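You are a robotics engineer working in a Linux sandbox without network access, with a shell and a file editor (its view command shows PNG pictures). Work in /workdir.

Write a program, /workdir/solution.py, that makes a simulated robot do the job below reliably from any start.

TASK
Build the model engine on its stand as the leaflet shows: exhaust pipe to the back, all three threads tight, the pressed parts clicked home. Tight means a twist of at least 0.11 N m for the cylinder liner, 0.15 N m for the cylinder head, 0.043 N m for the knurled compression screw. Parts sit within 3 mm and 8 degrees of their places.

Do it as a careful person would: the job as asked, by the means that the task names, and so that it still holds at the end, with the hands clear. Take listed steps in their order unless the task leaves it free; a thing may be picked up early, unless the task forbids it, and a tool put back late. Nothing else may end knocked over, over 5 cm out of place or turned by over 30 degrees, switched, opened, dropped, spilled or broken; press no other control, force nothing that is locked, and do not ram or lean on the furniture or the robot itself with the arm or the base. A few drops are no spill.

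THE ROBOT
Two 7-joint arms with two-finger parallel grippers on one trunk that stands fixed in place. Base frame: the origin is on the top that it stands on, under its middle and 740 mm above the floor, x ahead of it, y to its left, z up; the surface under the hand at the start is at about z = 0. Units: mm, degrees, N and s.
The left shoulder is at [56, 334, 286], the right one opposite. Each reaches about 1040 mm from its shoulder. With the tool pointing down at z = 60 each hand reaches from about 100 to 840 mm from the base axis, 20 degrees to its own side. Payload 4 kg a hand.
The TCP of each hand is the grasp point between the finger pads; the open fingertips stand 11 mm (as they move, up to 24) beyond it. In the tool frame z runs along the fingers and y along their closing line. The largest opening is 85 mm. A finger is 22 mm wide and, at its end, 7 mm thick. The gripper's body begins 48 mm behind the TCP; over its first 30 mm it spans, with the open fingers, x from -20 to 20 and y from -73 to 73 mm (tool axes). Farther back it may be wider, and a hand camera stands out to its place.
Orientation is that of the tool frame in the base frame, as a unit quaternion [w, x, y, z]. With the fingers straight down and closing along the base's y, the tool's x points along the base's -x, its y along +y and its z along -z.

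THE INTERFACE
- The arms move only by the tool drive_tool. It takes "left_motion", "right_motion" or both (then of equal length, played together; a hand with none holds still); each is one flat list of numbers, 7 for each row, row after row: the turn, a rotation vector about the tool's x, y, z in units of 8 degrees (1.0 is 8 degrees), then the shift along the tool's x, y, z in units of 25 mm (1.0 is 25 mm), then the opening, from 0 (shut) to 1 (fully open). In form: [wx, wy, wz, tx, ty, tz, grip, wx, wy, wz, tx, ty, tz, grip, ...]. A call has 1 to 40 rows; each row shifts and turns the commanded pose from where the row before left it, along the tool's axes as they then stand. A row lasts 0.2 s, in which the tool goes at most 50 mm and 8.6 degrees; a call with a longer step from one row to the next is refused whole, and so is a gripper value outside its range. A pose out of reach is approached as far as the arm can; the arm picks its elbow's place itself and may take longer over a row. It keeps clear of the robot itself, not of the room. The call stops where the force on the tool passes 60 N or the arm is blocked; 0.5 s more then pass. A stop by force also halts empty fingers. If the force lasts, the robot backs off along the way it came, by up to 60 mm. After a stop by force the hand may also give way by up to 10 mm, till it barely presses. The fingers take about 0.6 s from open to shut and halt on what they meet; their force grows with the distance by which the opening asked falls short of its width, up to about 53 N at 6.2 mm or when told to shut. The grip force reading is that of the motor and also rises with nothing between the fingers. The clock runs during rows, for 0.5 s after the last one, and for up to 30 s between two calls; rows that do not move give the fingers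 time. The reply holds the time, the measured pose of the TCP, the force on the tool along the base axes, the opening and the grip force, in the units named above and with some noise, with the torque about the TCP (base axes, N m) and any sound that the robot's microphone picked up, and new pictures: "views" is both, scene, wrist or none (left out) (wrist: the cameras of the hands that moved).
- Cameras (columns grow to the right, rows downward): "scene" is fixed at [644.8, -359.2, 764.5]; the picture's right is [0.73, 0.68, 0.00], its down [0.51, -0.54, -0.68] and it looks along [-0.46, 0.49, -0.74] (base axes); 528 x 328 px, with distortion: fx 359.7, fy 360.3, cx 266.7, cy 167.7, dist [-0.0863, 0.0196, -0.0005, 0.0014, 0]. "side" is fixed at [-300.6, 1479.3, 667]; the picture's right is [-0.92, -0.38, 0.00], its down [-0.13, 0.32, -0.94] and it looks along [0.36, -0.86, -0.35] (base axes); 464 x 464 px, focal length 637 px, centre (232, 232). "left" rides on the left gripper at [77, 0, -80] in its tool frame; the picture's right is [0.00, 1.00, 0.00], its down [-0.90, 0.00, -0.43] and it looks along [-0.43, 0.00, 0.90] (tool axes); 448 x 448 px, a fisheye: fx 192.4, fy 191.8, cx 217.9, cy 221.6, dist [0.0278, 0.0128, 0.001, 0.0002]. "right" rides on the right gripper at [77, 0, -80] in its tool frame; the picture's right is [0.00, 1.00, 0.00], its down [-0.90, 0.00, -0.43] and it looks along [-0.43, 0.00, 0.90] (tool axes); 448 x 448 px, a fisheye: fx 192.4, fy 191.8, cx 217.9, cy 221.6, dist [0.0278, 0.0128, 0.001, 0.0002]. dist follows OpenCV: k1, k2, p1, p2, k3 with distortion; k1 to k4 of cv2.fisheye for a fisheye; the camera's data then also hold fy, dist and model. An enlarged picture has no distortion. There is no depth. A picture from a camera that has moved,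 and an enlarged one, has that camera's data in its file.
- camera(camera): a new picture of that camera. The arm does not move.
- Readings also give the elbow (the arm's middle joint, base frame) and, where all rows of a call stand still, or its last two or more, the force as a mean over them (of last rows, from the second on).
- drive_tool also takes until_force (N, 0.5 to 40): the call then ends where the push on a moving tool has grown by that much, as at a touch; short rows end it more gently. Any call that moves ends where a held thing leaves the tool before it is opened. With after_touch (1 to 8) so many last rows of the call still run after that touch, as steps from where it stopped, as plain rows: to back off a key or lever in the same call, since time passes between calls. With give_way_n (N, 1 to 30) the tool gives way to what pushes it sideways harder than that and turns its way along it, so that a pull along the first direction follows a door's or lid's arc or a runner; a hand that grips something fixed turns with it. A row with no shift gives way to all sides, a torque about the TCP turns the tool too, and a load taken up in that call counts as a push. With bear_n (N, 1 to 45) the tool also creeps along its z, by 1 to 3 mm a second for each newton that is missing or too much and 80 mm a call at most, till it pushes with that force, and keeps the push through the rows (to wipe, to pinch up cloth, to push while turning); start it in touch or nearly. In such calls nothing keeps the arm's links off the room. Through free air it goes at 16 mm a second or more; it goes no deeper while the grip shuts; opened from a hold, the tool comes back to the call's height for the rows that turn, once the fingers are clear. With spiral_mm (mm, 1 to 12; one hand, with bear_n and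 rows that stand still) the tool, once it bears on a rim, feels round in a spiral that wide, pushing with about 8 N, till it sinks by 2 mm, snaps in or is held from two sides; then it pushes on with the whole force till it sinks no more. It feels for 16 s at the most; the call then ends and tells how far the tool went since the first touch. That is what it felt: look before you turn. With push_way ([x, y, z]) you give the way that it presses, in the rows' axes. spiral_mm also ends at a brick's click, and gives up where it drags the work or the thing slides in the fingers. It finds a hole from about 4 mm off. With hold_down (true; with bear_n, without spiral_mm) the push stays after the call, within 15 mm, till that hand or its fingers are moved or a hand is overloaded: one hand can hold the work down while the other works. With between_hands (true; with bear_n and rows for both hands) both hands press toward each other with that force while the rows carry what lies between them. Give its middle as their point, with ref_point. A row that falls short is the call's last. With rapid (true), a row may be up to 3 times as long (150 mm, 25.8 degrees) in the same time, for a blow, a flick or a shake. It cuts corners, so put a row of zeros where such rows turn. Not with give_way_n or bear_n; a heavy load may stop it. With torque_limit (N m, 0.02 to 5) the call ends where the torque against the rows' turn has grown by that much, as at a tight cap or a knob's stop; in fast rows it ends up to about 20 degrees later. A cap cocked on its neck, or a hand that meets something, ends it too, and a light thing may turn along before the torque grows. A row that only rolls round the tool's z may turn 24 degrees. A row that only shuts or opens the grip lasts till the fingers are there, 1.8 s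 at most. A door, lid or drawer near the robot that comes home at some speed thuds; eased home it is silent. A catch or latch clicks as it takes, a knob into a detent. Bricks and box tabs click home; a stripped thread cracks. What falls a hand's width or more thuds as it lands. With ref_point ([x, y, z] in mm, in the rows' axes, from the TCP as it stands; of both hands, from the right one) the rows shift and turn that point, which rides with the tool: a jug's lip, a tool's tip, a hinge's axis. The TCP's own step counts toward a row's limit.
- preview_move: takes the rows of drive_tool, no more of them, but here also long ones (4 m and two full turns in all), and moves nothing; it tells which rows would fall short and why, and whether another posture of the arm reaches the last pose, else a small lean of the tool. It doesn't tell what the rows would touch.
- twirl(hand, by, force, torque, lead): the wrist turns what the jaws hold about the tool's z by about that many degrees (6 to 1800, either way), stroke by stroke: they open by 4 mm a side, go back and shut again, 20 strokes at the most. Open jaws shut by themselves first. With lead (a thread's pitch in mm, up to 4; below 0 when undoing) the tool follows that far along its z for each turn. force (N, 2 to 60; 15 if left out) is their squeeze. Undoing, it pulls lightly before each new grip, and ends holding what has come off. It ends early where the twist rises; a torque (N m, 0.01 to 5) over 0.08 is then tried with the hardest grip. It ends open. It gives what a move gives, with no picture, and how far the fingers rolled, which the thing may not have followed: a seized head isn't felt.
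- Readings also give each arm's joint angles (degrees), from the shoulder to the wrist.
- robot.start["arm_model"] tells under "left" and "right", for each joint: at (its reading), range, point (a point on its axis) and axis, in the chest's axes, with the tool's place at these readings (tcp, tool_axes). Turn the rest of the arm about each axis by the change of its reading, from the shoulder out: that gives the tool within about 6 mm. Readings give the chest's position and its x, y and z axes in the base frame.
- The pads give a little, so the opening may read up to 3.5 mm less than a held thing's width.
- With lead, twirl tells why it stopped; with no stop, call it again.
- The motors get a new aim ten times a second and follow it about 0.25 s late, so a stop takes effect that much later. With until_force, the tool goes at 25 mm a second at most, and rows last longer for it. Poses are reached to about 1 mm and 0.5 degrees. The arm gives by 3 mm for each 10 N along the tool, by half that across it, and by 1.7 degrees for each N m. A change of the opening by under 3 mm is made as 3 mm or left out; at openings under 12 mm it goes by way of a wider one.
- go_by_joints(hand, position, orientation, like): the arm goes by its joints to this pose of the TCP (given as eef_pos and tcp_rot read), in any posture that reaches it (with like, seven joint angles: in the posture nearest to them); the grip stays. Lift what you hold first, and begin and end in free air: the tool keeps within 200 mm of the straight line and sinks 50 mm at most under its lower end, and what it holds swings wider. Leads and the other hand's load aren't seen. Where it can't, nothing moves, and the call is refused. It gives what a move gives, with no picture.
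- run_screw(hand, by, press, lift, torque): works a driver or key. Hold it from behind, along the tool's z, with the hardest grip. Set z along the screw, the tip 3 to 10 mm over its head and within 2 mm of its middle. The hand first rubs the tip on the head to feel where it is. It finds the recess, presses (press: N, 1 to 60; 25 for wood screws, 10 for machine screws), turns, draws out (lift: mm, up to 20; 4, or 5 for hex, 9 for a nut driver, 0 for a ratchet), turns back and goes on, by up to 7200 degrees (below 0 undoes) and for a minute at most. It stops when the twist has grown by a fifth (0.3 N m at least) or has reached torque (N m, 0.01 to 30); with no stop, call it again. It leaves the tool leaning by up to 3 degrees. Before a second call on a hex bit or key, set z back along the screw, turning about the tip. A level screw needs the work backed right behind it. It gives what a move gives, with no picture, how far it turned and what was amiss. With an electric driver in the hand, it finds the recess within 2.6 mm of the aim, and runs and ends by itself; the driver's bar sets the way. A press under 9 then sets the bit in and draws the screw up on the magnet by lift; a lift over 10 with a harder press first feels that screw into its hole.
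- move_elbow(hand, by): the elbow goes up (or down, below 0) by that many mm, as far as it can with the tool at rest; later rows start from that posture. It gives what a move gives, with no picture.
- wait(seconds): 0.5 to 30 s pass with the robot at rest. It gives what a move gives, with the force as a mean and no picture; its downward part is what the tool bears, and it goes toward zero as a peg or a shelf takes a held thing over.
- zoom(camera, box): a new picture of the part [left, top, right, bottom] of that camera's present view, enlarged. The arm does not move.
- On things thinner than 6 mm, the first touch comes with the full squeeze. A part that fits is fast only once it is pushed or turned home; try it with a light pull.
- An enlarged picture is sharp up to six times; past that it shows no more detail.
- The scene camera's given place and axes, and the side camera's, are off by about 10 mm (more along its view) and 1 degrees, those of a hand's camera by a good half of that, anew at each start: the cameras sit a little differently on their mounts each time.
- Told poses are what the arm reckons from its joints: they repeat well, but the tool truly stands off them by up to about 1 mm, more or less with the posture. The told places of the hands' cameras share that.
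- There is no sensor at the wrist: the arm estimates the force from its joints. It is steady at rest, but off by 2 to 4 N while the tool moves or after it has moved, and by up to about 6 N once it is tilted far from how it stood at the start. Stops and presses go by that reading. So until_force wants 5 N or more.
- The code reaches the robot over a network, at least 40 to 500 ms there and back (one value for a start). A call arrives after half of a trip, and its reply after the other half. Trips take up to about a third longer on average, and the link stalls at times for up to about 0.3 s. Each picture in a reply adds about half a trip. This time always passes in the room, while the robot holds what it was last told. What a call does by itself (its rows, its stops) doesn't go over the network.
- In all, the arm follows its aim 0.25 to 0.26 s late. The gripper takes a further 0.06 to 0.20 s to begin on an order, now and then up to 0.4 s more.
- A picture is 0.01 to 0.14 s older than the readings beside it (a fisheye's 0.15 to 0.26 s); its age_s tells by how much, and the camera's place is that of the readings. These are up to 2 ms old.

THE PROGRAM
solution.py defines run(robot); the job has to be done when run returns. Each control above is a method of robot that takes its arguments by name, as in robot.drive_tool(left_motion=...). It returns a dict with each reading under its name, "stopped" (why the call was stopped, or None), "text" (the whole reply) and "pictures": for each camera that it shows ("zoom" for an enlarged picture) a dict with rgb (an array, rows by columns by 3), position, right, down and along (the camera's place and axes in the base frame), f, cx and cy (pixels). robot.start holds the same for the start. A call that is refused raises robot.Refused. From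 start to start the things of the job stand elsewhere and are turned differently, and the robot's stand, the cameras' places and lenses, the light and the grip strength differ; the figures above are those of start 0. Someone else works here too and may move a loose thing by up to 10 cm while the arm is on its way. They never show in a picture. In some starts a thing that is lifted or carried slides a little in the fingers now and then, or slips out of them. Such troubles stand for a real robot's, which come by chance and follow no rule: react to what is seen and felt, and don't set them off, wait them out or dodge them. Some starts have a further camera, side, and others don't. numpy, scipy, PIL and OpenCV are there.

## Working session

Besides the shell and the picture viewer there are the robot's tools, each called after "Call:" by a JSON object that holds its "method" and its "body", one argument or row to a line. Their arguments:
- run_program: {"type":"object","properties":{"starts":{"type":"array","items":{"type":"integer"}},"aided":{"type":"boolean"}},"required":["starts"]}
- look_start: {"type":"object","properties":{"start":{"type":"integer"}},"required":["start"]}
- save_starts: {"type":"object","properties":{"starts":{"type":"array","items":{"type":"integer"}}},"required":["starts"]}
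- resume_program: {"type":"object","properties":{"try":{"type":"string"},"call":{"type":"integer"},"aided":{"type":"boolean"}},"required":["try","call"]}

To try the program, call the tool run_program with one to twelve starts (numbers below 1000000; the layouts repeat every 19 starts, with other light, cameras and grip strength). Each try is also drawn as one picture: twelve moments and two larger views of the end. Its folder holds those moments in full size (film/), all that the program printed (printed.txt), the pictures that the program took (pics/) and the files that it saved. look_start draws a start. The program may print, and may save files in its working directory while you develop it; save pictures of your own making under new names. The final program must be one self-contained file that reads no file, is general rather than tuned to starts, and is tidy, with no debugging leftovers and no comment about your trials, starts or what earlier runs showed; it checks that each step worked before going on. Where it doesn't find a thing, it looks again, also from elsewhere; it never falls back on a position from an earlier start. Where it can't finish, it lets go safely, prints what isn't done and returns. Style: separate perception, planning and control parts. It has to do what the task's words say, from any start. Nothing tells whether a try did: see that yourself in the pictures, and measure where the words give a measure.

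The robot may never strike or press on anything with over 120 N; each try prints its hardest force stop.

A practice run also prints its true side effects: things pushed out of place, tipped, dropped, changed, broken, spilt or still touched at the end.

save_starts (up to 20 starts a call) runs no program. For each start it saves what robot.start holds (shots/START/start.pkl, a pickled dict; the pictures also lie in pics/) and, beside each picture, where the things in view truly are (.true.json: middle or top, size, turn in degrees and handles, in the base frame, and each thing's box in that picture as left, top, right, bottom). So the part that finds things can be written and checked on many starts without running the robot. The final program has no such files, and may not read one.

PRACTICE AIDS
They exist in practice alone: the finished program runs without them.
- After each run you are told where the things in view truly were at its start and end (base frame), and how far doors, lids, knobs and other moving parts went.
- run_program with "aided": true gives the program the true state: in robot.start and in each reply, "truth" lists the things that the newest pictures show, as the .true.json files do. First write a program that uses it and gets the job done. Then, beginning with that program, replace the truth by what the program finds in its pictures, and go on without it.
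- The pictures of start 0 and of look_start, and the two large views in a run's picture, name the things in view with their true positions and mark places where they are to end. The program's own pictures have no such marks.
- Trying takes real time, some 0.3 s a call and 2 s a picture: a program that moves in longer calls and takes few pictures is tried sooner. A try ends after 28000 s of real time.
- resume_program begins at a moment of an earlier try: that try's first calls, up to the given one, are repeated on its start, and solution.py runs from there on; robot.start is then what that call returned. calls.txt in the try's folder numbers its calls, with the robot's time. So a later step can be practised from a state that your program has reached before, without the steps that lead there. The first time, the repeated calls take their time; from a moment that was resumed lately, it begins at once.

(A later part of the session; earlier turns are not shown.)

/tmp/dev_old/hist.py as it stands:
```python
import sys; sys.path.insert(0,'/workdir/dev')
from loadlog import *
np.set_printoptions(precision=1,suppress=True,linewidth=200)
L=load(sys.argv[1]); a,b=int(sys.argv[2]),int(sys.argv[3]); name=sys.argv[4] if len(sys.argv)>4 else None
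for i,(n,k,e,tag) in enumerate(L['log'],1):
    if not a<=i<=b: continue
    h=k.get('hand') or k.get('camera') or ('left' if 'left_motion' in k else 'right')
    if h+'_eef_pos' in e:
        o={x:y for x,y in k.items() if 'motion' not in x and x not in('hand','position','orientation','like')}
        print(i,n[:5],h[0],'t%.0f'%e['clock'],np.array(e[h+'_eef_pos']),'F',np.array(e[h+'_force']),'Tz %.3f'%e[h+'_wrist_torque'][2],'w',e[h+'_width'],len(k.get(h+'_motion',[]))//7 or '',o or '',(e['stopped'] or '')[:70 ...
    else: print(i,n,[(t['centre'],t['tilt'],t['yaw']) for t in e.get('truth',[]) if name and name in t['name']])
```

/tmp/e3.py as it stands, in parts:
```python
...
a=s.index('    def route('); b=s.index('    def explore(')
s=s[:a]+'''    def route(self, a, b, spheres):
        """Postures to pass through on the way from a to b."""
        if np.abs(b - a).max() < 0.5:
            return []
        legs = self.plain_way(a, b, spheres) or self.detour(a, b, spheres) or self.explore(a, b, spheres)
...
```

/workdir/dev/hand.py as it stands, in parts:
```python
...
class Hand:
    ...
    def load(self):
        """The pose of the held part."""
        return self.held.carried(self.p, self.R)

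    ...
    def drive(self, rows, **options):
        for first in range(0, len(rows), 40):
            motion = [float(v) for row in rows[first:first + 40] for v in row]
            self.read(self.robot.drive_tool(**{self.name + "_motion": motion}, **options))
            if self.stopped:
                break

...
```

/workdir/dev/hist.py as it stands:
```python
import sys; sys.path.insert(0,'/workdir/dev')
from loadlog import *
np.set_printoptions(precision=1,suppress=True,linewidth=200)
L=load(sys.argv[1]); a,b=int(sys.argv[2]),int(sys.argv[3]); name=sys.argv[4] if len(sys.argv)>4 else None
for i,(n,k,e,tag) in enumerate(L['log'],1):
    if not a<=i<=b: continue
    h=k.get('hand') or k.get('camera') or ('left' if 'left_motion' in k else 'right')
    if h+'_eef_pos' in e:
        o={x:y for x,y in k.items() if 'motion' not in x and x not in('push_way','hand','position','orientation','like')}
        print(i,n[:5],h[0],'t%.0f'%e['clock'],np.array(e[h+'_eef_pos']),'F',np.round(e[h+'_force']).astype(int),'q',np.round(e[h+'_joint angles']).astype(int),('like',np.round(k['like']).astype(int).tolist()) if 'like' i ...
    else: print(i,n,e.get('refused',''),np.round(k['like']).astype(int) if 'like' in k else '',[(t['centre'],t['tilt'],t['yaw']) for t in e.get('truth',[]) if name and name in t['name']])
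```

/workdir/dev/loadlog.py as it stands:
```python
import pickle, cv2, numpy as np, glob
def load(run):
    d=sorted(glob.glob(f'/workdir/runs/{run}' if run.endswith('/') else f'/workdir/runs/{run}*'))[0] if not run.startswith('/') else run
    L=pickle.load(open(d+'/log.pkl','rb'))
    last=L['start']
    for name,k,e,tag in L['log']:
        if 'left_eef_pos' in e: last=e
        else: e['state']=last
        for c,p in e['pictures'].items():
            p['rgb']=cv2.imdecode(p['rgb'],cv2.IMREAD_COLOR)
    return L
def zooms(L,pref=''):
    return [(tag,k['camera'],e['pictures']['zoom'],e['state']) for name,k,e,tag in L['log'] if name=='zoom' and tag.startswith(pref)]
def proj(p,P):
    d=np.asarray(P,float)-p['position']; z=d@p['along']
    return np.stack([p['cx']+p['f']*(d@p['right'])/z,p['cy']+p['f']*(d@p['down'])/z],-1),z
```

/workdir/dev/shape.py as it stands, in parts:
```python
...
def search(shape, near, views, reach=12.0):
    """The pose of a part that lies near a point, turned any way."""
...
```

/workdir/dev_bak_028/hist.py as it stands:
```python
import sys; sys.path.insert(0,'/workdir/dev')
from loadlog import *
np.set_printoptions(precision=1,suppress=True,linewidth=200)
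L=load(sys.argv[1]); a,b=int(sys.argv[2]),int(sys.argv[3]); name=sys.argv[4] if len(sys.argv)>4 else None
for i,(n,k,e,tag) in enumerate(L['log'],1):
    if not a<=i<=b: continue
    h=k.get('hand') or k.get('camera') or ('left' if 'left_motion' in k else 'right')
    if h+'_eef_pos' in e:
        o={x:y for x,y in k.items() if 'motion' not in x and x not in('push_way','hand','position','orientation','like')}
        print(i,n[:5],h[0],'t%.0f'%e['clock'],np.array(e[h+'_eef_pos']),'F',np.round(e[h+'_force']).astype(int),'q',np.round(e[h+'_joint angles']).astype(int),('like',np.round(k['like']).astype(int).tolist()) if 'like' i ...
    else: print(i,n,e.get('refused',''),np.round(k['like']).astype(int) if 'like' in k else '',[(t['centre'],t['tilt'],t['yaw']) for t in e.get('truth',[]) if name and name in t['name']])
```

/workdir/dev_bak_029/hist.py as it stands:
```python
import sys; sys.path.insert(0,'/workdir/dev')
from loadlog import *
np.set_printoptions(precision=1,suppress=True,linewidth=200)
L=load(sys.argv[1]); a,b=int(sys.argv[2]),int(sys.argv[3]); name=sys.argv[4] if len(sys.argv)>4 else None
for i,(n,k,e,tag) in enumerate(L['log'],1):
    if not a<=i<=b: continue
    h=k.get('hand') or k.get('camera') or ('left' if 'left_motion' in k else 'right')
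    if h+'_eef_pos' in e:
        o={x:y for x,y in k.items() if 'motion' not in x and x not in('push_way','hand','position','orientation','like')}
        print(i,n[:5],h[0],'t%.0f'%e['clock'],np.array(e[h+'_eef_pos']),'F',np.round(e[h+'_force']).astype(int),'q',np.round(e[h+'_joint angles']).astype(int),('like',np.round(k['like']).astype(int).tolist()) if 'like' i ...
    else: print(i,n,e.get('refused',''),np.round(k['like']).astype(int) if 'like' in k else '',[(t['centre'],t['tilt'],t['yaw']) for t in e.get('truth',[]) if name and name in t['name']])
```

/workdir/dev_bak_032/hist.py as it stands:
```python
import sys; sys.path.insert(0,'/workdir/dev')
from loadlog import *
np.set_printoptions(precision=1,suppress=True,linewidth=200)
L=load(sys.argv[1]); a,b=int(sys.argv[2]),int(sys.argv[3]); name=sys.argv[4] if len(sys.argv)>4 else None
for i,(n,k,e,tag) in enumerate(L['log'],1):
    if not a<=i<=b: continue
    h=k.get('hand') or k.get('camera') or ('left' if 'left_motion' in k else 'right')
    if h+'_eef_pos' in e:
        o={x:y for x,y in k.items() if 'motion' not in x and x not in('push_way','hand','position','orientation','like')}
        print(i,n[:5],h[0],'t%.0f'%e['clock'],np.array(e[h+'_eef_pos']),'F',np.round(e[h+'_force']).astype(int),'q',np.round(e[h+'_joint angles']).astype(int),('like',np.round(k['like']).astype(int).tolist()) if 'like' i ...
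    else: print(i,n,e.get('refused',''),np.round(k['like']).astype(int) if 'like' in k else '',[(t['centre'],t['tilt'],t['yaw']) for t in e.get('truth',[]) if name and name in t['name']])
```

```bash
cd /workdir/runs; grep -n -A40 'CP venturi' 033_start1008/trace.txt | cut -c1-230; echo ======; grep -n -B25 -A12 'LOST.*75 N' 033_start1000/trace.txt | cut -c1-260
```

```text
120:CP venturi 478
121-[487] measured venturi left 3 [459.73 192.44   8.71] tilt 91.8 fit 0.67 true [459.0, 192.0, 8.0] t90 y-3.0
122-[491] hover left lean 45 [ 0.3   1.07 -0.03] fit 0.70
123-[494] LOST Lost('the fingers met something on the way to the venturi') 
124-[502] measured venturi left 3 [459.72 192.54   8.08] tilt 90.4 fit 0.80 true [459.0, 192.0, 8.0] t90 y-3.0
125-[506] hover left lean 45 [ 0.12  0.8  -0.02] fit 0.78
126-[509] LOST Lost('the fingers met something on the way to the venturi') 
127-[517] measured venturi left 3 [459.75 192.57   7.85] tilt 90.9 fit 0.77 true [459.0, 192.0, 8.0] t90 y-3.0
128-[523] hover left lean 45 [ 0.01  0.   -0.  ] fit 0.75
129-[526] LOST Lost('the fingers met something on the way to the venturi') 
130-[533] review left 3 [274.16   4.45  15.  ] 0.01 0.58
131-[556] map [314.   10.    7.5] [274.16   4.45  15.  ] True [('turi', 2), ('lter', 1), ('tank', 2), (' cap', 1)]
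132-[564] measured venturi left 3 [459.53 192.19   8.17] tilt 91.1 fit 0.70 true [459.0, 192.0, 8.0] t90 y-3.0
133-[568] hover left lean 45 [ 0.59  0.92 -0.02] fit 0.75
134-[571] LOST Lost('the fingers met something on the way to the venturi') 
135-[579] measured venturi left 3 [459.87 192.33   7.53] tilt 91.3 fit 0.73 true [459.0, 192.0, 8.0] t90 y-3.0
136-[583] hover left lean 45 [-0.09  0.31 -0.  ] fit 0.76
137-[586] LOST Lost('the fingers met something on the way to the venturi') 
138-[594] measured venturi left 3 [459.67 192.33   7.92] tilt 91.3 fit 0.72 true [459.0, 192.0, 8.0] t90 y-3.0
139-[598] hover left lean 45 [ 0.15 -0.09 -0.  ] fit 0.75
140-[601] LOST Lost('the fingers met something on the way to the venturi') 
141-[608] review left 3 [274.09   4.59  15.  ] -0.06 0.53
142-[631] map [314.   10.    7.5] [274.09   4.59  15.  ] True [('turi', 2), ('lter', 1), ('tank', 2), (' cap', 2)]
143-[639] measured venturi left 3 [459.71 192.17   8.26] tilt 91.4 fit 0.80 true [459.0, 192.0, 8.0] t90 y-3.0
144-[643] hover left lean 45 [ 0.12  0.96 -0.02] fit 0.74
145-[646] LOST Lost('the fingers met something on the way to the venturi') 
146-[654] measured venturi left 3 [459.69 192.33   7.61] tilt 91.6 fit 0.73 true [459.0, 192.0, 8.0] t90 y-3.0
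147-[660] hover left lean 45 [ 0.09  0.3  -0.01] fit 0.76
148-[661] LOST Lost('the fingers met something on the way to the venturi') 
149-[671] measured venturi left 3 [459.66 192.35   8.  ] tilt 89.9 fit 0.72 true [459.0, 192.0, 8.0] t90 y-3.0
150-[675] hover left lean 45 [ 0.42  0.61 -0.  ] fit 0.79
151-[678] LOST Lost('the fingers met something on the way to the venturi') 
152-[685] review left 3 [273.96   4.58  15.  ] 0.02 0.59
153-[708] map [314.   10.    7.5] [273.96   4.58  15.  ] True [('turi', 2), ('lter', 1), ('tank', 2), (' cap', 2)]
154-[716] measured venturi left 3 [459.61 192.41   8.11] tilt 91.0 fit 0.76 true [459.0, 192.0, 8.0] t90 y-3.0
155-[720] hover left lean 45 [ 0.22  0.64 -0.01] fit 0.75
156-[723] LOST Lost('the fingers met something on the way to the venturi') 
157-[731] measured venturi left 3 [459.6  192.45   7.86] tilt 91.4 fit 0.71 true [459.0, 192.0, 8.0] t90 y-3.0
158-[737] hover left lean 45 [ 0.18  0.38 -0.01] fit 0.76
159-[740] LOST Lost('the fingers met something on the way to the venturi') 
160-[748] measured venturi left 3 [459.74 192.61   7.6 ] tilt 91.3 fit 0.74 true [459.0, 192.0, 8.0] t90 y-3.0
======
1-[26] map [314.   18.    7.5] [276.  12.  15.] True [('iner', 7), ('ring', 13), ('cket', 7), ('ston', 6), ('head', 7), ('crew', 9), ('turi', 9), ('lter', 6), ('tank', 8), (' cap', 8)]
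2-[38] calibrated right 6 [274.44   5.09  15.  ] 0.11 0.66 [0.31 5.01 2.51]
3-[53] calibrated left 6 [274.41   4.94  15.  ] 0.1 0.63 [-3.04  3.45 -1.36]
4-[53] map [314.   10.    7.5] [274.41   4.94  15.  ] True [('iner', 3), ('ring', 13), ('cket', 3), ('ston', 2), ('head', 4), ('crew', 2), ('turi', 1), ('lter', 1), ('tank', 1), (' cap', 1)]
5-CP liner 53
6-[64] measured cylinder liner right 3 [168.   149.79  20.65] tilt 107.2 fit 0.61 true [169.0, 149.0, 20.0] t108 y120.0
7-[67] hover right lean -100 [ 0.14 -0.46  0.01] fit 0.69
8-[73] gripped [ 0.67 -0.53  0.12] [0.01 0.02 0.04] [168.39 150.8   20.49] true [170.0, 150.0, 20.0] t108 y120.0
9-[74] set down at [388.21 100.65  33.4 ] 90.0
10-   > 75 go_by_joints stopped (right hand): the held thing left the tool; the commanded pose is now the measured one
11-[75] LOST Lost('the cylinder liner slipped out of the fingers') 
12-[81] measured cylinder liner right 3 [271.26 129.98  42.96] tilt 86.4 fit 0.17 true [254.0, 247.0, 31.0] t98 y91.0
13-[96] measured cylinder liner right 3 [214.26 217.58  45.09] tilt 78.7 fit 0.11 true [254.0, 247.0, 31.0] t98 y91.0
14-[102] measured cylinder liner right 3 [212.37 250.5   23.36] tilt 83.1 fit 0.20 true [254.0, 247.0, 31.0] t98 y91.0
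15-[133] measured cylinder liner right 3 [213.96 227.78  34.14] tilt 94.0 fit 0.18 true [254.0, 247.0, 31.0] t98 y91.0
16-[147] measured cylinder liner right 4 [-10.33 407.5   24.28] tilt 52.7 fit 0.02 true [254.0, 247.0, 31.0] t98 y91.0
17-[149] explore left [-134.7   24.5   34.7  133.3   -7.2   50.2 -154.6] [ -39.79   21.34   30.    137.38   -8.12   49.11 -162.98]
18-[157] measured cylinder liner left 3 [ 12.42 400.11  17.64] tilt 81.2 fit 0.05 true [254.0, 247.0, 31.0] t98 y91.0
19-[169] measured cylinder liner right 3 [247.21  73.03  39.35] tilt 70.9 fit 0.15 true [254.0, 247.0, 31.0] t98 y91.0
20-[178] measured cylinder liner left 3 [300.09  90.46  27.14] tilt 109.1 fit 0.21 true [254.0, 247.0, 31.0] t98 y91.0
21-[187] measured cylinder liner right 3 [310.77 -67.37  25.45] tilt 65.8 fit 0.19 true [254.0, 247.0, 31.0] t98 y91.0
22-[193] measured cylinder liner right 3 [238.54 -72.31  22.99] tilt 104.1 fit 0.21 true [254.0, 247.0, 31.0] t98 y91.0
23-[199] measured cylinder liner right 3 [239.2  -25.41  30.75] tilt 92.7 fit 0.18 true [254.0, 247.0, 31.0] t98 y91.0
24-[236] measured cylinder liner right 3 [215.29 230.99  34.53] tilt 118.3 fit 0.12 true [254.0, 247.0, 31.0] t98 y91.0
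25-   > 242 go_by_joints stops so far: 1, the hardest at 75 N | stopped (left hand): the force on the tool passed its limit at 75 N (the readings are from after the stop); the commanded pose is now the measured one
26:[242] LOST NoWay('the left arm was stopped: stopped (left hand): the force on the tool passed its limit at 75 N (the readings are from after the stop); the commanded pose is now the measured one') 
27-[249] review left 3 [274.67   4.99  15.  ] 0.12 0.57
28-[273] map [314.    8.    7.5] [274.67   4.99  15.  ] True [('iner', 5), ('ring', 10), ('cket', 0), ('ston', 2), ('head', 5), ('crew', 3), ('turi', 1), ('lter', 3), ('tank', 1), (' cap', 1)]
29-[279] measured cylinder liner right 3 [254.9  249.13  29.25] tilt 90.1 fit 0.42 true [254.0, 247.0, 31.0] t98 y91.0
30-[285] measured exhaust ring right 3 [254.07 282.36  21.  ] tilt 0.0 fit 0.61 true [265.0, 289.0, 21.0] t0 y-55.0
31-[289] hover right lean -40 [-2.11  0.63 -0.02] fit 0.54
32-[296] gripped [ 0.08 -0.45  0.25] [-0.72  0.06  0.61] [252.73 250.58  28.98] true [255.0, 249.0, 31.0] t98 y93.0
33-[297] set down at [388.21  98.65  41.1 ] 0.95
34-[302] in hand [ 3.39 -0.01  0.74] [ 0.12  9.16 -0.3 ] fit 0.68 [388.56  96.18 118.81] true [390.0, 94.0, 119.0] t7 y73.0
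35-[302] set down at [388.6   53.65  41.04] 0.65
36-[304] in hand [ 0.08 -0.04 -0.23] [ 0.18  0.14 -0.22] fit 0.66 [388.05  52.74 121.71] true [389.0, 51.0, 122.0] t2 y73.0
37-[307] set down [-0.21  0.89  0.34]
38-[316] measured cylinder liner right 3 [388.49  53.39  40.9 ] tilt 0.0 fit 0.59 true [389.0, 53.0, 41.0] t0 y73.0
```

```bash
cd /workdir/runs; for r in 1000 1002 1003 1005; do echo == $r; grep -n -B4 -A3 -E 'LOST.*(did not close|met something|no longer)' 033_start$r/trace.txt | cut -c1-220; done
```

```text
== 1000
62-[388] inspect exhaust ring [ 0.04 -0.13  1.07] tilt 0.3 yaw 0.2 fit 0.61 true [288.0, 15.0, 93.0] t0 y-90.0
63-CP jacket 388
64-[397] measured finned jacket left 3 [383.83 199.73  25.9 ] tilt 0.0 fit 0.85 true [384.0, 200.0, 26.0] t0 y165.0
65-[400] hover left lean 0.0 [0.43 0.37 0.11] fit 0.86
66:[406] LOST Lost('the fingers did not close on the finned jacket') 
67-[414] measured finned jacket left 3 [376.32 196.17  37.02] tilt 75.8 fit 0.19 true [345.0, 239.0, 26.0] t0 y162.0
68-[424] measured finned jacket left 3 [344.5  239.29  25.9 ] tilt 0.0 fit 0.72 true [345.0, 239.0, 26.0] t0 y162.0
69-[427] hover left lean 0.0 [ 0.2  -0.27  0.09] fit 0.90
== 1002
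62-[258] inspect contra piston [-0.38  0.16 -0.05] tilt 0.6 yaw -120.1 fit 0.61 true [275.0, 15.0, 129.0] t0 y-30.0
63-CP head 258
64-[265] measured cylinder head left 3 [ 167.63 -280.71   11.4 ] tilt 0.0 fit 0.52 true [168.0, -281.0, 12.0] t0 y6.0
65-[269] hover left lean -15 [ 0.22 -0.53  0.03] fit 0.73
66:[276] LOST Lost('the fingers did not close on the cylinder head') 
67-[285] measured cylinder head left 3 [ 176.75 -282.44   23.22] tilt 65.7 fit 0.10 true [159.0, -373.0, 12.0] t0 y0.0
68-[303] measured cylinder head left 3 [ 158.57 -373.5    11.4 ] tilt 0.0 fit 0.42 true [159.0, -373.0, 12.0] t0 y0.0
69-[310] measured cylinder head left 3 [ 159.24 -373.41   11.4 ] tilt 180.0 fit 0.47 true [159.0, -373.0, 12.0] t0 y0.0
--
73-[324] in hand [ 0.02  0.03 -0.12] [0.03 0.1  0.04] fit 0.39 [ 389.16 -170.42  115.72] true [389.0, -170.0, 115.0] t90 y-31.0
74-[328] set down [ 0.16 -0.3   0.45]
75-[340] measured cylinder head right 3 [ 397.54 -173.47   36.68] tilt 90.2 fit 0.71 true [396.0, -174.0, 36.0] t90 y-30.0
76-[346] hover left lean 55 [-3.24 -1.49 -0.11] fit 0.69
77:[346] LOST Lost('the cylinder head is no longer where it was seen') 
78-[355] measured cylinder head right 3 [ 397.26 -173.73   36.74] tilt 89.9 fit 0.67 true [396.0, -174.0, 36.0] t90 y-30.0
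79-[361] hover left lean 55 [-1.15 -0.7   0.02] fit 0.76
80-[366] gripped [ 0.53  0.01 -0.06] [ 0.17 -0.13  0.24] [ 395.74 -174.75   36.38] true [396.0, -174.0, 36.0] t90 y-31.0
== 1003
133-[517] inspect venturi [ 0.8  -0.01 -0.57] tilt 0.5 yaw -30.4 fit 0.63 true [275.0, 113.0, 80.0] t0 y15.0
134-CP filter 517
135-[524] measured air filter left 3 [365.67  19.54  27.  ] tilt 0.0 fit 0.70 true [366.0, 20.0, 27.0] t0 y15.0
136-[527] hover left lean 0.0 [0.15 0.36 0.01] fit 0.86
137:[534] LOST Lost('the fingers did not close on the air filter') 
138-[543] measured air filter left 3 [359.3   19.78  16.77] tilt 104.9 fit 0.15 true [374.0, 105.0, 27.0] t90 y-137.0
139-[560] measured air filter left 3 [373.99 105.26  27.36] tilt 89.5 fit 0.72 true [374.0, 105.0, 27.0] t90 y-137.0
140-[563] hover left lean -100 [ 0.25 -0.85 -0.  ] fit 0.76
== 1005
48-[213] inspect exhaust ring [ 0.93 -0.18  0.42] tilt 0.5 yaw -2.3 fit 0.64 true [287.0, -86.0, 93.0] t0 y-90.0
49-CP jacket 213
50-[222] measured finned jacket left 3 [421.62  83.82  25.9 ] tilt 0.0 fit 0.81 true [421.0, 84.0, 26.0] t0 y-15.0
51-[225] hover left lean 0.0 [-0.34 -0.35  0.03] fit 0.90
52:[226] LOST Lost('the fingers met something on the way to the finned jacket') 
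53-[234] measured finned jacket left 3 [419.67  92.78  30.98] tilt 71.6 fit 0.17 true [400.0, 138.0, 26.0] t0 y-25.0
54-[244] measured finned jacket left 3 [400.44 137.65  25.9 ] tilt 0.0 fit 0.79 true [400.0, 138.0, 26.0] t0 y-25.0
55-[247] hover left lean 0.0 [-0.44  0.01 -0.01] fit 0.90
```

```bash
cd /workdir/dev; python3 hist.py 033_start1008 486 510 venturi | cut -c1-250; echo; python3 hist.py 033_start1000 228 246 | cut -c1-260
```

```text
486 go_by l t1374 [483.8 183.  129.1] F [-1 -1 -2] q [ 17  33   0  98  -4  53 -44]  w 61.9   
487 zoom   [([459.0, 192.0, 8.0], 90, -3.0)]
488 drive l t1382 [483.8 182.3 130. ] F [ 0  0 -3] q [ 17  32   0  98  -4  54 -44]  w 30.0 1  
489 go_by l t1384 [472.8 196.1 118.7] F [ 1 -2 -2] q [  1  39   0  96 -27  62 -41]  w 30.0   
490 go_by l t1386 [460.8 209.6 107.4] F [ 1  0 -2] q [-15  42  -1 110 -53  59 -31]  w 30.0   
491 zoom   [([459.0, 192.0, 8.0], 90, -3.0)]
492 drive l t1391 [460.6 210.6  32.2] F [0 1 6] q [-16  53  -2 110 -57  53 -22]  w 30.4 16 {'until_force': 11} 
493 drive l t1392 [460.7 210.5  32.2] F [-1  1 14] q [-16  52  -2 110 -57  53 -22]  w 30.4 1  
494 drive l t1393 [460.9 210.5  32.1] F [-2  2 22] q [-16  53  -2 109 -57  54 -23]  w 30.8 1  
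495 drive l t1395 [459.7 209.7 102.5] F [ 0  0 -2] q [-15  42  -1 111 -53  58 -30]  w 30.0 7  
496 go_by l t1397 [444.6 214.8 114. ] F [ 0 -1 -2] q [ -1  35   0 105 -28  57 -52]  w 30.0   
497 go_by l t1399 [429.5 220.6 126.2] F [-1  0 -2] q [ 13  25   1 112  -8  44 -67]  w 30.0   
498 zoom   [([459.0, 192.0, 8.0], 90, -3.0)]
499 go_by l t1408 [417.1 239.4 149.2] F [ 0  2 -3] q [ 28  21  -3 118  30  45  66]  w 30.0   
500 zoom   [([459.0, 192.0, 8.0], 90, -3.0)]
501 go_by l t1410 [499.  204.5 125.7] F [-1  0  0] q [17 34 -1 96  5 54 39]  w 30.0   
502 zoom   [([459.0, 192.0, 8.0], 90, -3.0)]
503 drive l t1417 [499.  204.5 125.7] F [-1  0  0] q [17 34 -1 96  5 54 39]  w 30.0 1  
504 go_by l t1420 [479.4 206.7 159.9] F [ 1 -1 -3] q [  2  36   0  91 -22  70  -2]  w 30.0   
505 go_by l t1423 [460.  209.  107.4] F [ 0 -2 -1] q [-14  41   0 111 -53  58 -32]  w 30.0   
506 zoom   [([459.0, 192.0, 8.0], 90, -3.0)]
507 drive l t1428 [461.1 209.   32.3] F [1 0 6] q [-15  52  -2 111 -58  52 -23]  w 30.4 16 {'until_force': 11} 
508 drive l t1429 [461.2 209.   32.3] F [ 1 -2 14] q [-15  52  -2 110 -58  52 -23]  w 30.4 1  
509 drive l t1430 [461.3 209.   32.2] F [ 0 -1 21] q [-15  52  -2 110 -57  52 -23]  w 30.4 1  
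510 drive l t1432 [458.6 209.8 102.8] F [ 1 -1 -2] q [-14  41   0 112 -53  57 -31]  w 30.0 7  

228 zoom   []
229 go_by r t571 [ 374.  -126.8  377.2] F [ 0  1 -2] q [ 27  12   2  81  -9  93 125]  w 18.0   
230 zoom   []
231 go_by r t575 [272.  107.3 125.7] F [-1 -1  0] q [ 49  38   0  94 -30  57 120]  w 18.0   
232 zoom   []
233 go_by r t578 [301.  279.9 125.7] F [ 0 -1  1] q [ 57  57   0  52 -26  74 101]  w 18.0   
234 zoom   []
235 go_by r t581 [178.4 195.1 157.6] F [0 0 0] q [79 40 -2 78  6 64 67]  w 18.0   
236 zoom   []
237 go_by r t592 [228.6 -66.9 440.1] F [ 0  2 -1] q [ 70 -15  -1 100  16  76  34]  w 18.0   
238 go_by r t596 [ 279.1 -328.5  723.1] F [-1  2 -2] q [  1 -28   0  62   1  95  66]  w 18.0   
239 go_by l t599 [271.3 378.3 423.1] F [0 0 1] q [ -12  -29   -1  108    2   80 -140]  w 85.2   
240 go_by l t602 [263.9 428.6 123.3] F [0 0 0] q [ -18   15    4  133    4   42 -162]  w 85.2   
241 zoom   []
242 go_by l t604 [288.3 468.9 120.9] F [ 0 -1  1] q [ -11   18    7  130   17   40 -164] ('like', [-18, 34, 0, 106, 21, 59, -147]) w 85.2   stopped (left hand): the force on the tool passed its limit at 75 N (t
243 go_by l t606 [360.  257.8 180.4] F [ 1  1 -1] q [  16    9    4  124   -1   46 -144]  w 85.2   
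244 go_by l t608 [262.4  31.2 275.1] F [ 0  0 -2] q [  30    0  -14  117  -19   51 -123] ('like', [43, 0, 0, 117, -19, 51, -123]) w 85.2   
245 zoom   []
246 go_by l t617 [220.7  18.5 274.1] F [ 0  0 -1] q [72 18 -4 95 15 82 40]  w 85.2   
```

```bash
cd /workdir/runs/032_start1009; cat printed.txt; wc -l calls.txt; ls film; awk '{print $1,$2,$4}' calls.txt | sed -n '700,990p' | tr '\n' ';' | sed 's/go_by_joints/go/g; s/drive_tool/dr/g' | cut -c1-5000
```

```text
Looking again: the cylinder liner slipped out of the fingers.
Looking again: the cylinder liner slipped out of the fingers.
Looking again: the cylinder liner slipped out of the fingers.
Looking again: the exhaust ring slipped out of the fingers.
Looking again: the exhaust ring slipped out of the fingers.
Looking again: the cylinder head slipped out of the fingers.
Looking again: the left arm was stopped: stopped (left hand): the arm was blocked (hand on something outside); the commanded pose is now the measured one.
Looking again: the compression screw slipped out of the fingers.
Looking again: zero-size array to reduction operation minimum which has no identity.
Looking again: zero-size array to reduction operation minimum which has no identity.
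Looking again: zero-size array to reduction operation minimum which has no identity.
Giving up: the compression screw would not go on.
Not done: compression screw, venturi, air filter, fuel tank, tank cap.
989 calls.txt
00_0s.png
01_63s.png
02_127s.png
03_236s.png
04_380s.png
05_601s.png
06_873s.png
07_1145s.png
08_1413s.png
09_1748s.png
10_2184s.png
11_2578s.png
700 1874.8 go;701 1876.5 go;702 1879.5 go;703 1882.6 go;704 1882.7 zoom;705 1885.6 go;706 1887.5 go;707 1887.6 zoom;708 1890.2 go;709 1890.4 zoom;710 1892.7 go;711 1892.8 zoom;712 1900.1 go;713 1901.7 go;714 1901.8 zoom;715 1904.3 go;716 1904.5 zoom;717 1907.0 go;718 1907.2 zoom;719 1914.2 go;720 1916.5 go;721 1916.6 zoom;722 1918.5 go;723 1918.7 zoom;724 1923.0 go;725 1923.2 zoom;726 1928.0 go;727 1932.6 go;728 1932.7 zoom;729 1934.3 go;730 1935.9 go;731 1937.4 go;732 1939.3 go;733 1939.5 zoom;734 1950.7 go;735 1950.8 zoom;736 1964.0 go;737 1964.1 zoom;738 1966.2 go;739 1966.4 zoom;740 1972.7 go;741 1972.8 zoom;742 1975.5 go;743 1978.5 go;744 1980.6 go;745 1980.8 zoom;746 1982.6 go;747 1989.3 go;748 1990.8 go;749 1990.9 zoom;750 1998.6 go;751 2001.2 go;752 2004.2 go;753 2008.0 go;754 2008.1 zoom;755 2011.0 go;756 2012.7 go;757 2012.8 zoom;758 2015.4 go;759 2015.5 zoom;760 2017.9 go;761 2018.0 zoom;762 2021.2 go;763 2021.3 zoom;764 2023.8 go;765 2023.9 zoom;766 2026.2 go;767 2028.3 go;768 2031.5 go;769 2031.7 zoom;770 2034.4 go;771 2034.5 zoom;772 2037.1 go;773 2037.2 zoom;774 2039.5 go;775 2039.6 zoom;776 2044.2 go;777 2044.3 zoom;778 2049.5 go;779 2049.7 zoom;780 2052.5 go;781 2052.7 zoom;782 2060.6 dr;783 2073.5 go;784 2073.6 zoom;785 2077.7 dr;786 2078.5 dr;787 2079.3 dr;788 2080.2 dr;789 2081.4 dr;790 2081.6 zoom;791 2083.8 dr;792 2085.3 go;793 2086.7 go;794 2086.8 zoom;795 2089.3 go;796 2089.5 zoom;797 2092.1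 go;798 2094.4 go;799 2094.5 zoom;800 2104.3 go;801 2104.4 zoom;802 2106.5 go;803 2106.7 zoom;804 2110.4 go;805 2110.6 zoom;806 2112.7 go;807 2112.8 zoom;808 2116.9 go;809 2117.0 zoom;810 2126.5 go;811 2126.6 zoom;812 2129.7 go;813 2130.8 go;814 2130.9 zoom;815 2134.3 go;816 2134.4 zoom;817 2147.9 go;818 2150.8 go;819 2153.0 go;820 2155.1 go;821 2158.8 go;822 2158.9 zoom;823 2164.8 go;824 2165.0 zoom;825 2168.5 go;826 2168.6 zoom;827 2183.8 go;828 2183.9 zoom;829 2187.8 go;830 2188.0 zoom;831 2196.5 go;832 2196.7 zoom;833 2200.7 go;834 2205.9 go;835 2206.0 zoom;836 2208.7 go;837 2208.9 zoom;838 2211.5 go;839 2211.6 zoom;840 2213.9 go;841 2214.0 zoom;842 2217.2 go;843 2217.4 zoom;844 2219.6 go;845 2219.8 zoom;846 2222.7 go;847 2224.7 go;848 2227.5 go;849 2227.7 zoom;850 2230.1 go;851 2230.3 zoom;852 2233.8 go;853 2233.9 zoom;854 2236.6 go;855 2236.7 zoom;856 2249.0 go;857 2254.7 go;858 2256.2 go;859 2256.4 zoom;860 2262.5 go;861 2262.6 zoom;862 2266.1 go;863 2266.2 zoom;864 2271.7 go;865 2273.9 go;866 2274.0 zoom;867 2275.9 go;868 2276.0 zoom;869 2280.3 go;870 2280.4 zoom;871 2287.2 go;872 2287.3 zoom;873 2289.8 go;874 2289.9 zoom;875 2300.7 go;876 2300.8 zoom;877 2303.1 go;878 2303.2 zoom;879 2305.1 go;880 2305.2 zoom;881 2312.7 go;882 2312.8 zoom;883 2314.7 go;884 2316.2 go;885 2316.3 zoom;886 2318.2 go;887 2320.6 go;888 2320.7 zoom;889 2327.6 go;890 2330.2 go;891 2334.5 go;892 2334.7 zoom;893 2337.4 go;894 2337.5 zoom;895 2340.1 go;896 2340.2 zoom;897 2342.7 go;898 2342.8 zoom;899 2346.0 go;900 2346.1 zoom;901 2348.5 go;902 2348.7 zoom;903 2351.0 go;904 2353.1 go;905 2356.2 go;906 2356.3 zoom;907 2359.1 go;908 2359.2 zoom;909 2361.8 go;910 2362.0 zoom;911 2364.4 go;912 2364.5 zoom;913 2369.2 go;914 2369.3 zoom;915 2371.5 go;916 2371.6 zoom;917 2376.9 go;918 2377.0 zoom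;919 2385.7 go;920 2385.8 zoom;921 2388.2 go;922 2388.3 zoom;923 2390.7 go;924 2390.8 zoom;925 2404.0 go;926 2406.9 go;927 2409.1 go;928 2411.2 go;929 2414.8 go;930 2415.0 zoom;931 2419.3 go;932 2419.4 zoom;933 2424.7 go;934 2424.8 zoom;935 2439.6 go;936 2439.7 zoom;937 2443.6 go;938 2443.8 zoom;939 2452.3 go;940 2452.4 zoom;941 2456.5 go;942 2461.7 go;943 2461.8 zoom;944 2464.5 go;945 2464.7 zoom;946 2467.3 go;947 2467.4 zoom;948 2469.8 go;949 2469.9 zoom;950 2473.1 go;951 2473.3 zoom;952 2475.7 go;953 2475.8 zoom;954 2478.8 go;955 2480.8 go;956 2483.9 go;957 2484.1 zoom;958 2486.8 go;959 2486.9 zoom;960 2489.6 go;961 2489.7 zoom;962 2492.1 go;963 2492.2 zoom;964 2500.9 go;965 2501.0 zoom;966 2503.1 go;967 2503.3 zoom;968 2508.5 go;969 2508.6 zoom;970 2516.9 go;971 2517.1 zoom;972 2519.4 go;973 2519.6 zoom;974 2521.9 go;975 2522.1 zoom;976 2535.3 go;977 2538.2 go;978 2541.1 go;979 2543.4 go;980 2547.0 go;981 2547.2 zoom;982 2553.1 go;983 2553.2 zoom;984 2556.8 go;985 2556.9 zoom;986 2570.4 go;987 2572.9 go;988 2575.9 go;989 2578.1 go;
```

View /workdir/runs/032_start1009/film.png

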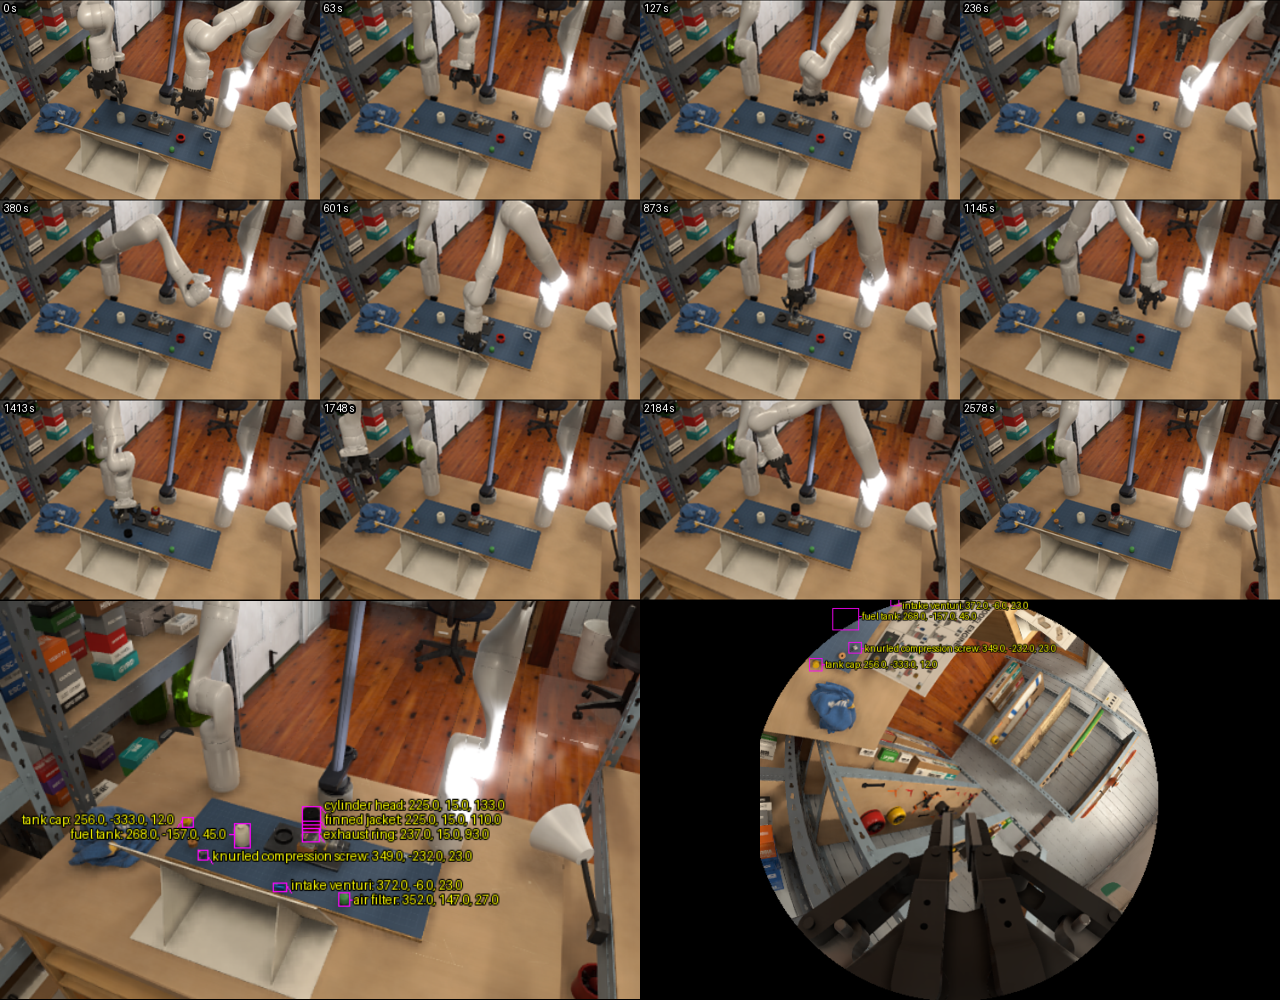

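View /workdir/runs/033_start1000/film.png

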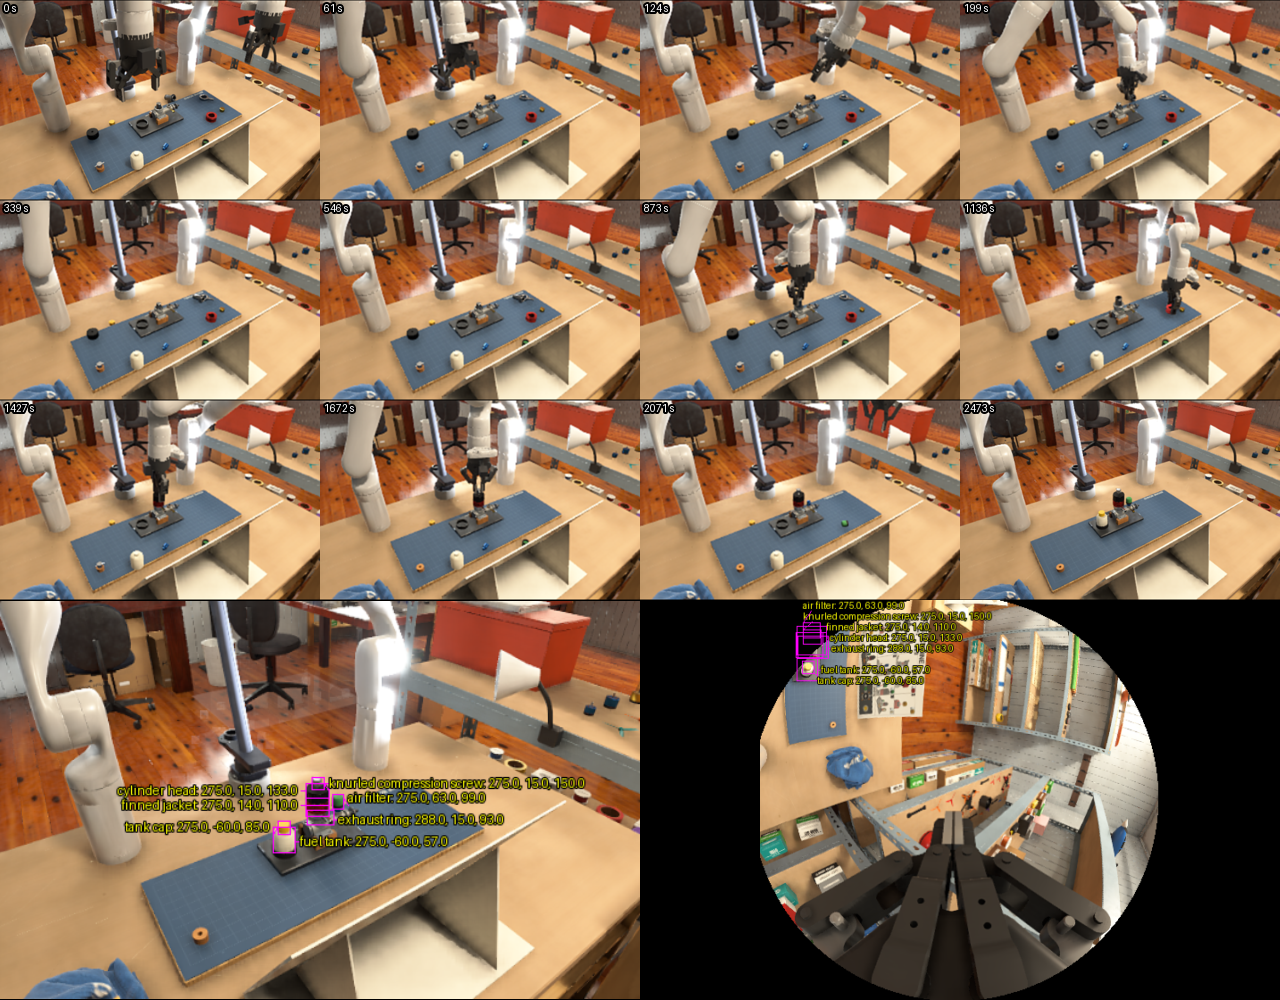

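```bash
cd /workdir/runs/032_start1009; ls pics | head -8; cat pics/$(ls pics | grep zoom.json | head -1); python3 - <<'E'
import json,glob,numpy as np,re
np.set_printoptions(precision=2,suppress=True)
fs=sorted(glob.glob('pics/*_zoom.json'),key=lambda f:int(re.search(r'(\d+)_zoom',f).group(1)))
print(len(fs))
calls=[l.split() for l in open('calls.txt')]
z=[c for c in calls if c[3]=='zoom']
print(len(z))
for f,c in zip(fs,z):
    if 590<int(c[0])<830:
        j=json.load(open(f)); p=np.array(j['position']); a=np.array(j['along'])
        t=p+a*(20-p[2])/a[2]
        print(c[0],c[1],f[5:8],p.round(),'->',t.round()[:2])
E
```

```text
000_left.json
000_left.png
000_right.json
000_right.png
000_scene.json
000_scene.png
000_side.json
000_side.png
{"position": [169.8, 379.8, 469.9], "right": [-1.0, -0.0004, 0.0006], "down": [-0.0002, 0.9634, 0.2679], "along": [-0.0007, 0.2679, -0.9634], "f": 470.1, "cx": 223.4, "cy": 386.0, "age_s": 0.241}318
318
595 1633.2 653 [332. -67. 324.] -> [65. 88.]
597 1637.2 655 [236. 130. 324.] -> [  80. -137.]
599 1643.2 657 [113. -51. 324.] -> [421. -52.]
603 1653.1 661 [ 589. -312.  207.] -> [ 615. -357.]
606 1659.2 665 [ 694. -403.  204.] -> [ 649. -428.]
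608 1661.9 667 [ 764. -242.  204.] -> [ 670. -296.]
611 1670.8 670 [ 682. -233.  470.] -> [ 573. -295.]
613 1672.8 672 [ 683. -372.  471.] -> [ 574. -434.]
615 1677.2 674 [ 683. -424.  204.] -> [ 683. -532.]
618 1686.8 677 [ 611. -584.  204.] -> [ 585. -539.]
623 1693.4 682 [ 784. -567.  204.] -> [ 691. -511.]
625 1704.5 684 [ 686. -151.  190.] -> [735. -63.]
627 1717.8 686 [672. -30. 216.] -> [699. -78.]
629 1720.1 688 [702. -77. 204.] -> [ 702. -128.]
631 1726.6 690 [ 701. -167.  187.] -> [ 701. -264.]
635 1734.8 694 [ 484. -319.  245.] -> [ 483. -321.]
638 1741.0 697 [ 660. -338.  204.] -> [ 615. -364.]
642 1754.2 702 [169. 380. 469.] -> [ 63. 316.]
644 1757.0 704 [441. 380. 470.] -> [331. 318.]
646 1760.9 706 [170. 190. 470.] -> [108. 299.]
648 1763.5 708 [440. 191. 469.] -> [331. 253.]
650 1766.6 710 [169.  -0. 470.] -> [170. 124.]
652 1769.0 712 [440.   1. 470.] -> [377. 107.]
657 1779.5 717 [ 171. -380.  470.] -> [ 109. -489.]
659 1782.9 719 [ 441. -380.  470.] -> [ 378. -489.]
661 1785.7 721 [ 171. -190.  470.] -> [ 170. -316.]
663 1788.1 723 [ 441. -190.  471.] -> [ 377. -298.]
666 1793.7 726 [ 588. -311.  208.] -> [ 562. -356.]
668 1796.5 728 [ 693. -402.  204.] -> [ 649. -428.]
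670 1799.2 730 [ 764. -243.  204.] -> [ 670. -297.]
676 1820.3 736 [585. 253. 203.] -> [585. 304.]
678 1824.2 738 [726. 150. 203.] -> [672. 243.]
682 1834.6 742 [340.  57. 323.] -> [33. 57.]
684 1843.9 745 [121.  78. 323.] -> [390. -76.]
686 1848.9 747 [ 212. -121.  323.] -> [368. 145.]
689 1857.4 750 [169. 380. 470.] -> [ 62. 318.]
691 1860.2 752 [440. 380. 470.] -> [332. 319.]
693 1864.1 754 [169. 190. 470.] -> [105. 298.]
695 1866.7 756 [440. 189. 470.] -> [332. 253.]
697 1869.8 758 [170.  -0. 470.] -> [169. 123.]
699 1872.2 760 [440.  -0. 470.] -> [377. 107.]
704 1882.7 765 [ 171. -380.  471.] -> [  62. -445.]
707 1887.6 768 [ 440. -380.  471.] -> [ 379. -488.]
709 1890.4 770 [ 170. -190.  470.] -> [ 171. -315.]
711 1892.8 772 [ 441. -190.  470.] -> [ 379. -298.]
714 1901.8 775 [ 588. -310.  207.] -> [ 562. -355.]
716 1904.5 777 [ 694. -401.  204.] -> [ 649. -426.]
718 1907.2 779 [ 764. -241.  204.] -> [ 670. -294.]
721 1916.6 782 [ 683. -230.  470.] -> [ 573. -293.]
723 1918.7 784 [ 683. -371.  470.] -> [ 573. -432.]
725 1923.2 786 [ 682. -422.  205.] -> [ 682. -530.]
728 1932.7 789 [ 608. -580.  204.] -> [ 582. -536.]
733 1939.5 794 [ 782. -566.  205.] -> [ 688. -511.]
735 1950.8 797 [ 685. -149.  190.] -> [735. -62.]
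737 1964.1 799 [672. -28. 216.] -> [699. -76.]
739 1966.4 801 [702. -75. 205.] -> [ 702. -126.]
741 1972.8 803 [ 702. -165.  187.] -> [ 702. -263.]
745 1980.8 807 [ 660. -336.  204.] -> [ 615. -362.]
749 1990.9 811 [ 558. -339.  204.] -> [ 603. -365.]
754 2008.1 816 [169. 380. 469.] -> [ 62. 442.]
757 2012.8 819 [440. 380. 469.] -> [376. 489.]
759 2015.5 821 [169. 190. 470.] -> [169. 316.]
761 2018.0 823 [440. 190. 469.] -> [376. 299.]
763 2021.3 825 [169.   0. 469.] -> [278.  63.]
765 2023.9 827 [439.  -0. 469.] -> [503. 109.]
769 2031.7 831 [ 170. -380.  470.] -> [ 170. -506.]
771 2034.5 833 [ 441. -380.  470.] -> [ 440. -505.]
773 2037.2 835 [ 171. -189.  470.] -> [ 232. -299.]
775 2039.6 837 [ 441. -190.  470.] -> [ 441. -316.]
777 2044.3 839 [ 411. -214.  219.] -> [ 352. -315.]
779 2049.7 841 [ 237. -230.  220.] -> [ 339. -288.]
781 2052.7 843 [ 338. -326.  237.] -> [ 340. -327.]
784 2073.6 847 [ 346. -345.  218.] -> [ 322. -254.]
790 2081.6 853 [ 347. -345.  137.] -> [ 332. -291.]
794 2086.8 857 [ 376. -337.  214.] -> [ 375. -223.]
796 2089.5 859 [ 389. -163.  214.] -> [ 343. -136.]
799 2094.5 862 [ 232. -238.  213.] -> [ 232. -184.]
801 2104.4 864 [ 331. -176.  471.] -> [270. -67.]
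803 2106.7 866 [ 332. -316.  470.] -> [ 271. -207.]
805 2110.6 868 [ 330. -325.  219.] -> [ 390. -223.]
807 2112.8 870 [ 449. -196.  219.] -> [ 421. -148.]
809 2117.0 872 [ 278. -158.  219.] -> [ 306. -111.]
811 2126.6 874 [ 372. -152.  234.] -> [372. -93.]
814 2130.9 877 [217. -71. 234.] -> [215. -70.]
816 2134.4 879 [ 224. -245.  235.] -> [ 287. -136.]
822 2158.9 885 [ 248. -234.  196.] -> [ 339. -285.]
824 2165.0 887 [ 175. -392.  197.] -> [ 227. -302.]
826 2168.6 889 [ 349. -376.  197.] -> [ 297. -286.]
828 2183.9 892 [ 264. -116.  323.] -> [111. 151.]
```

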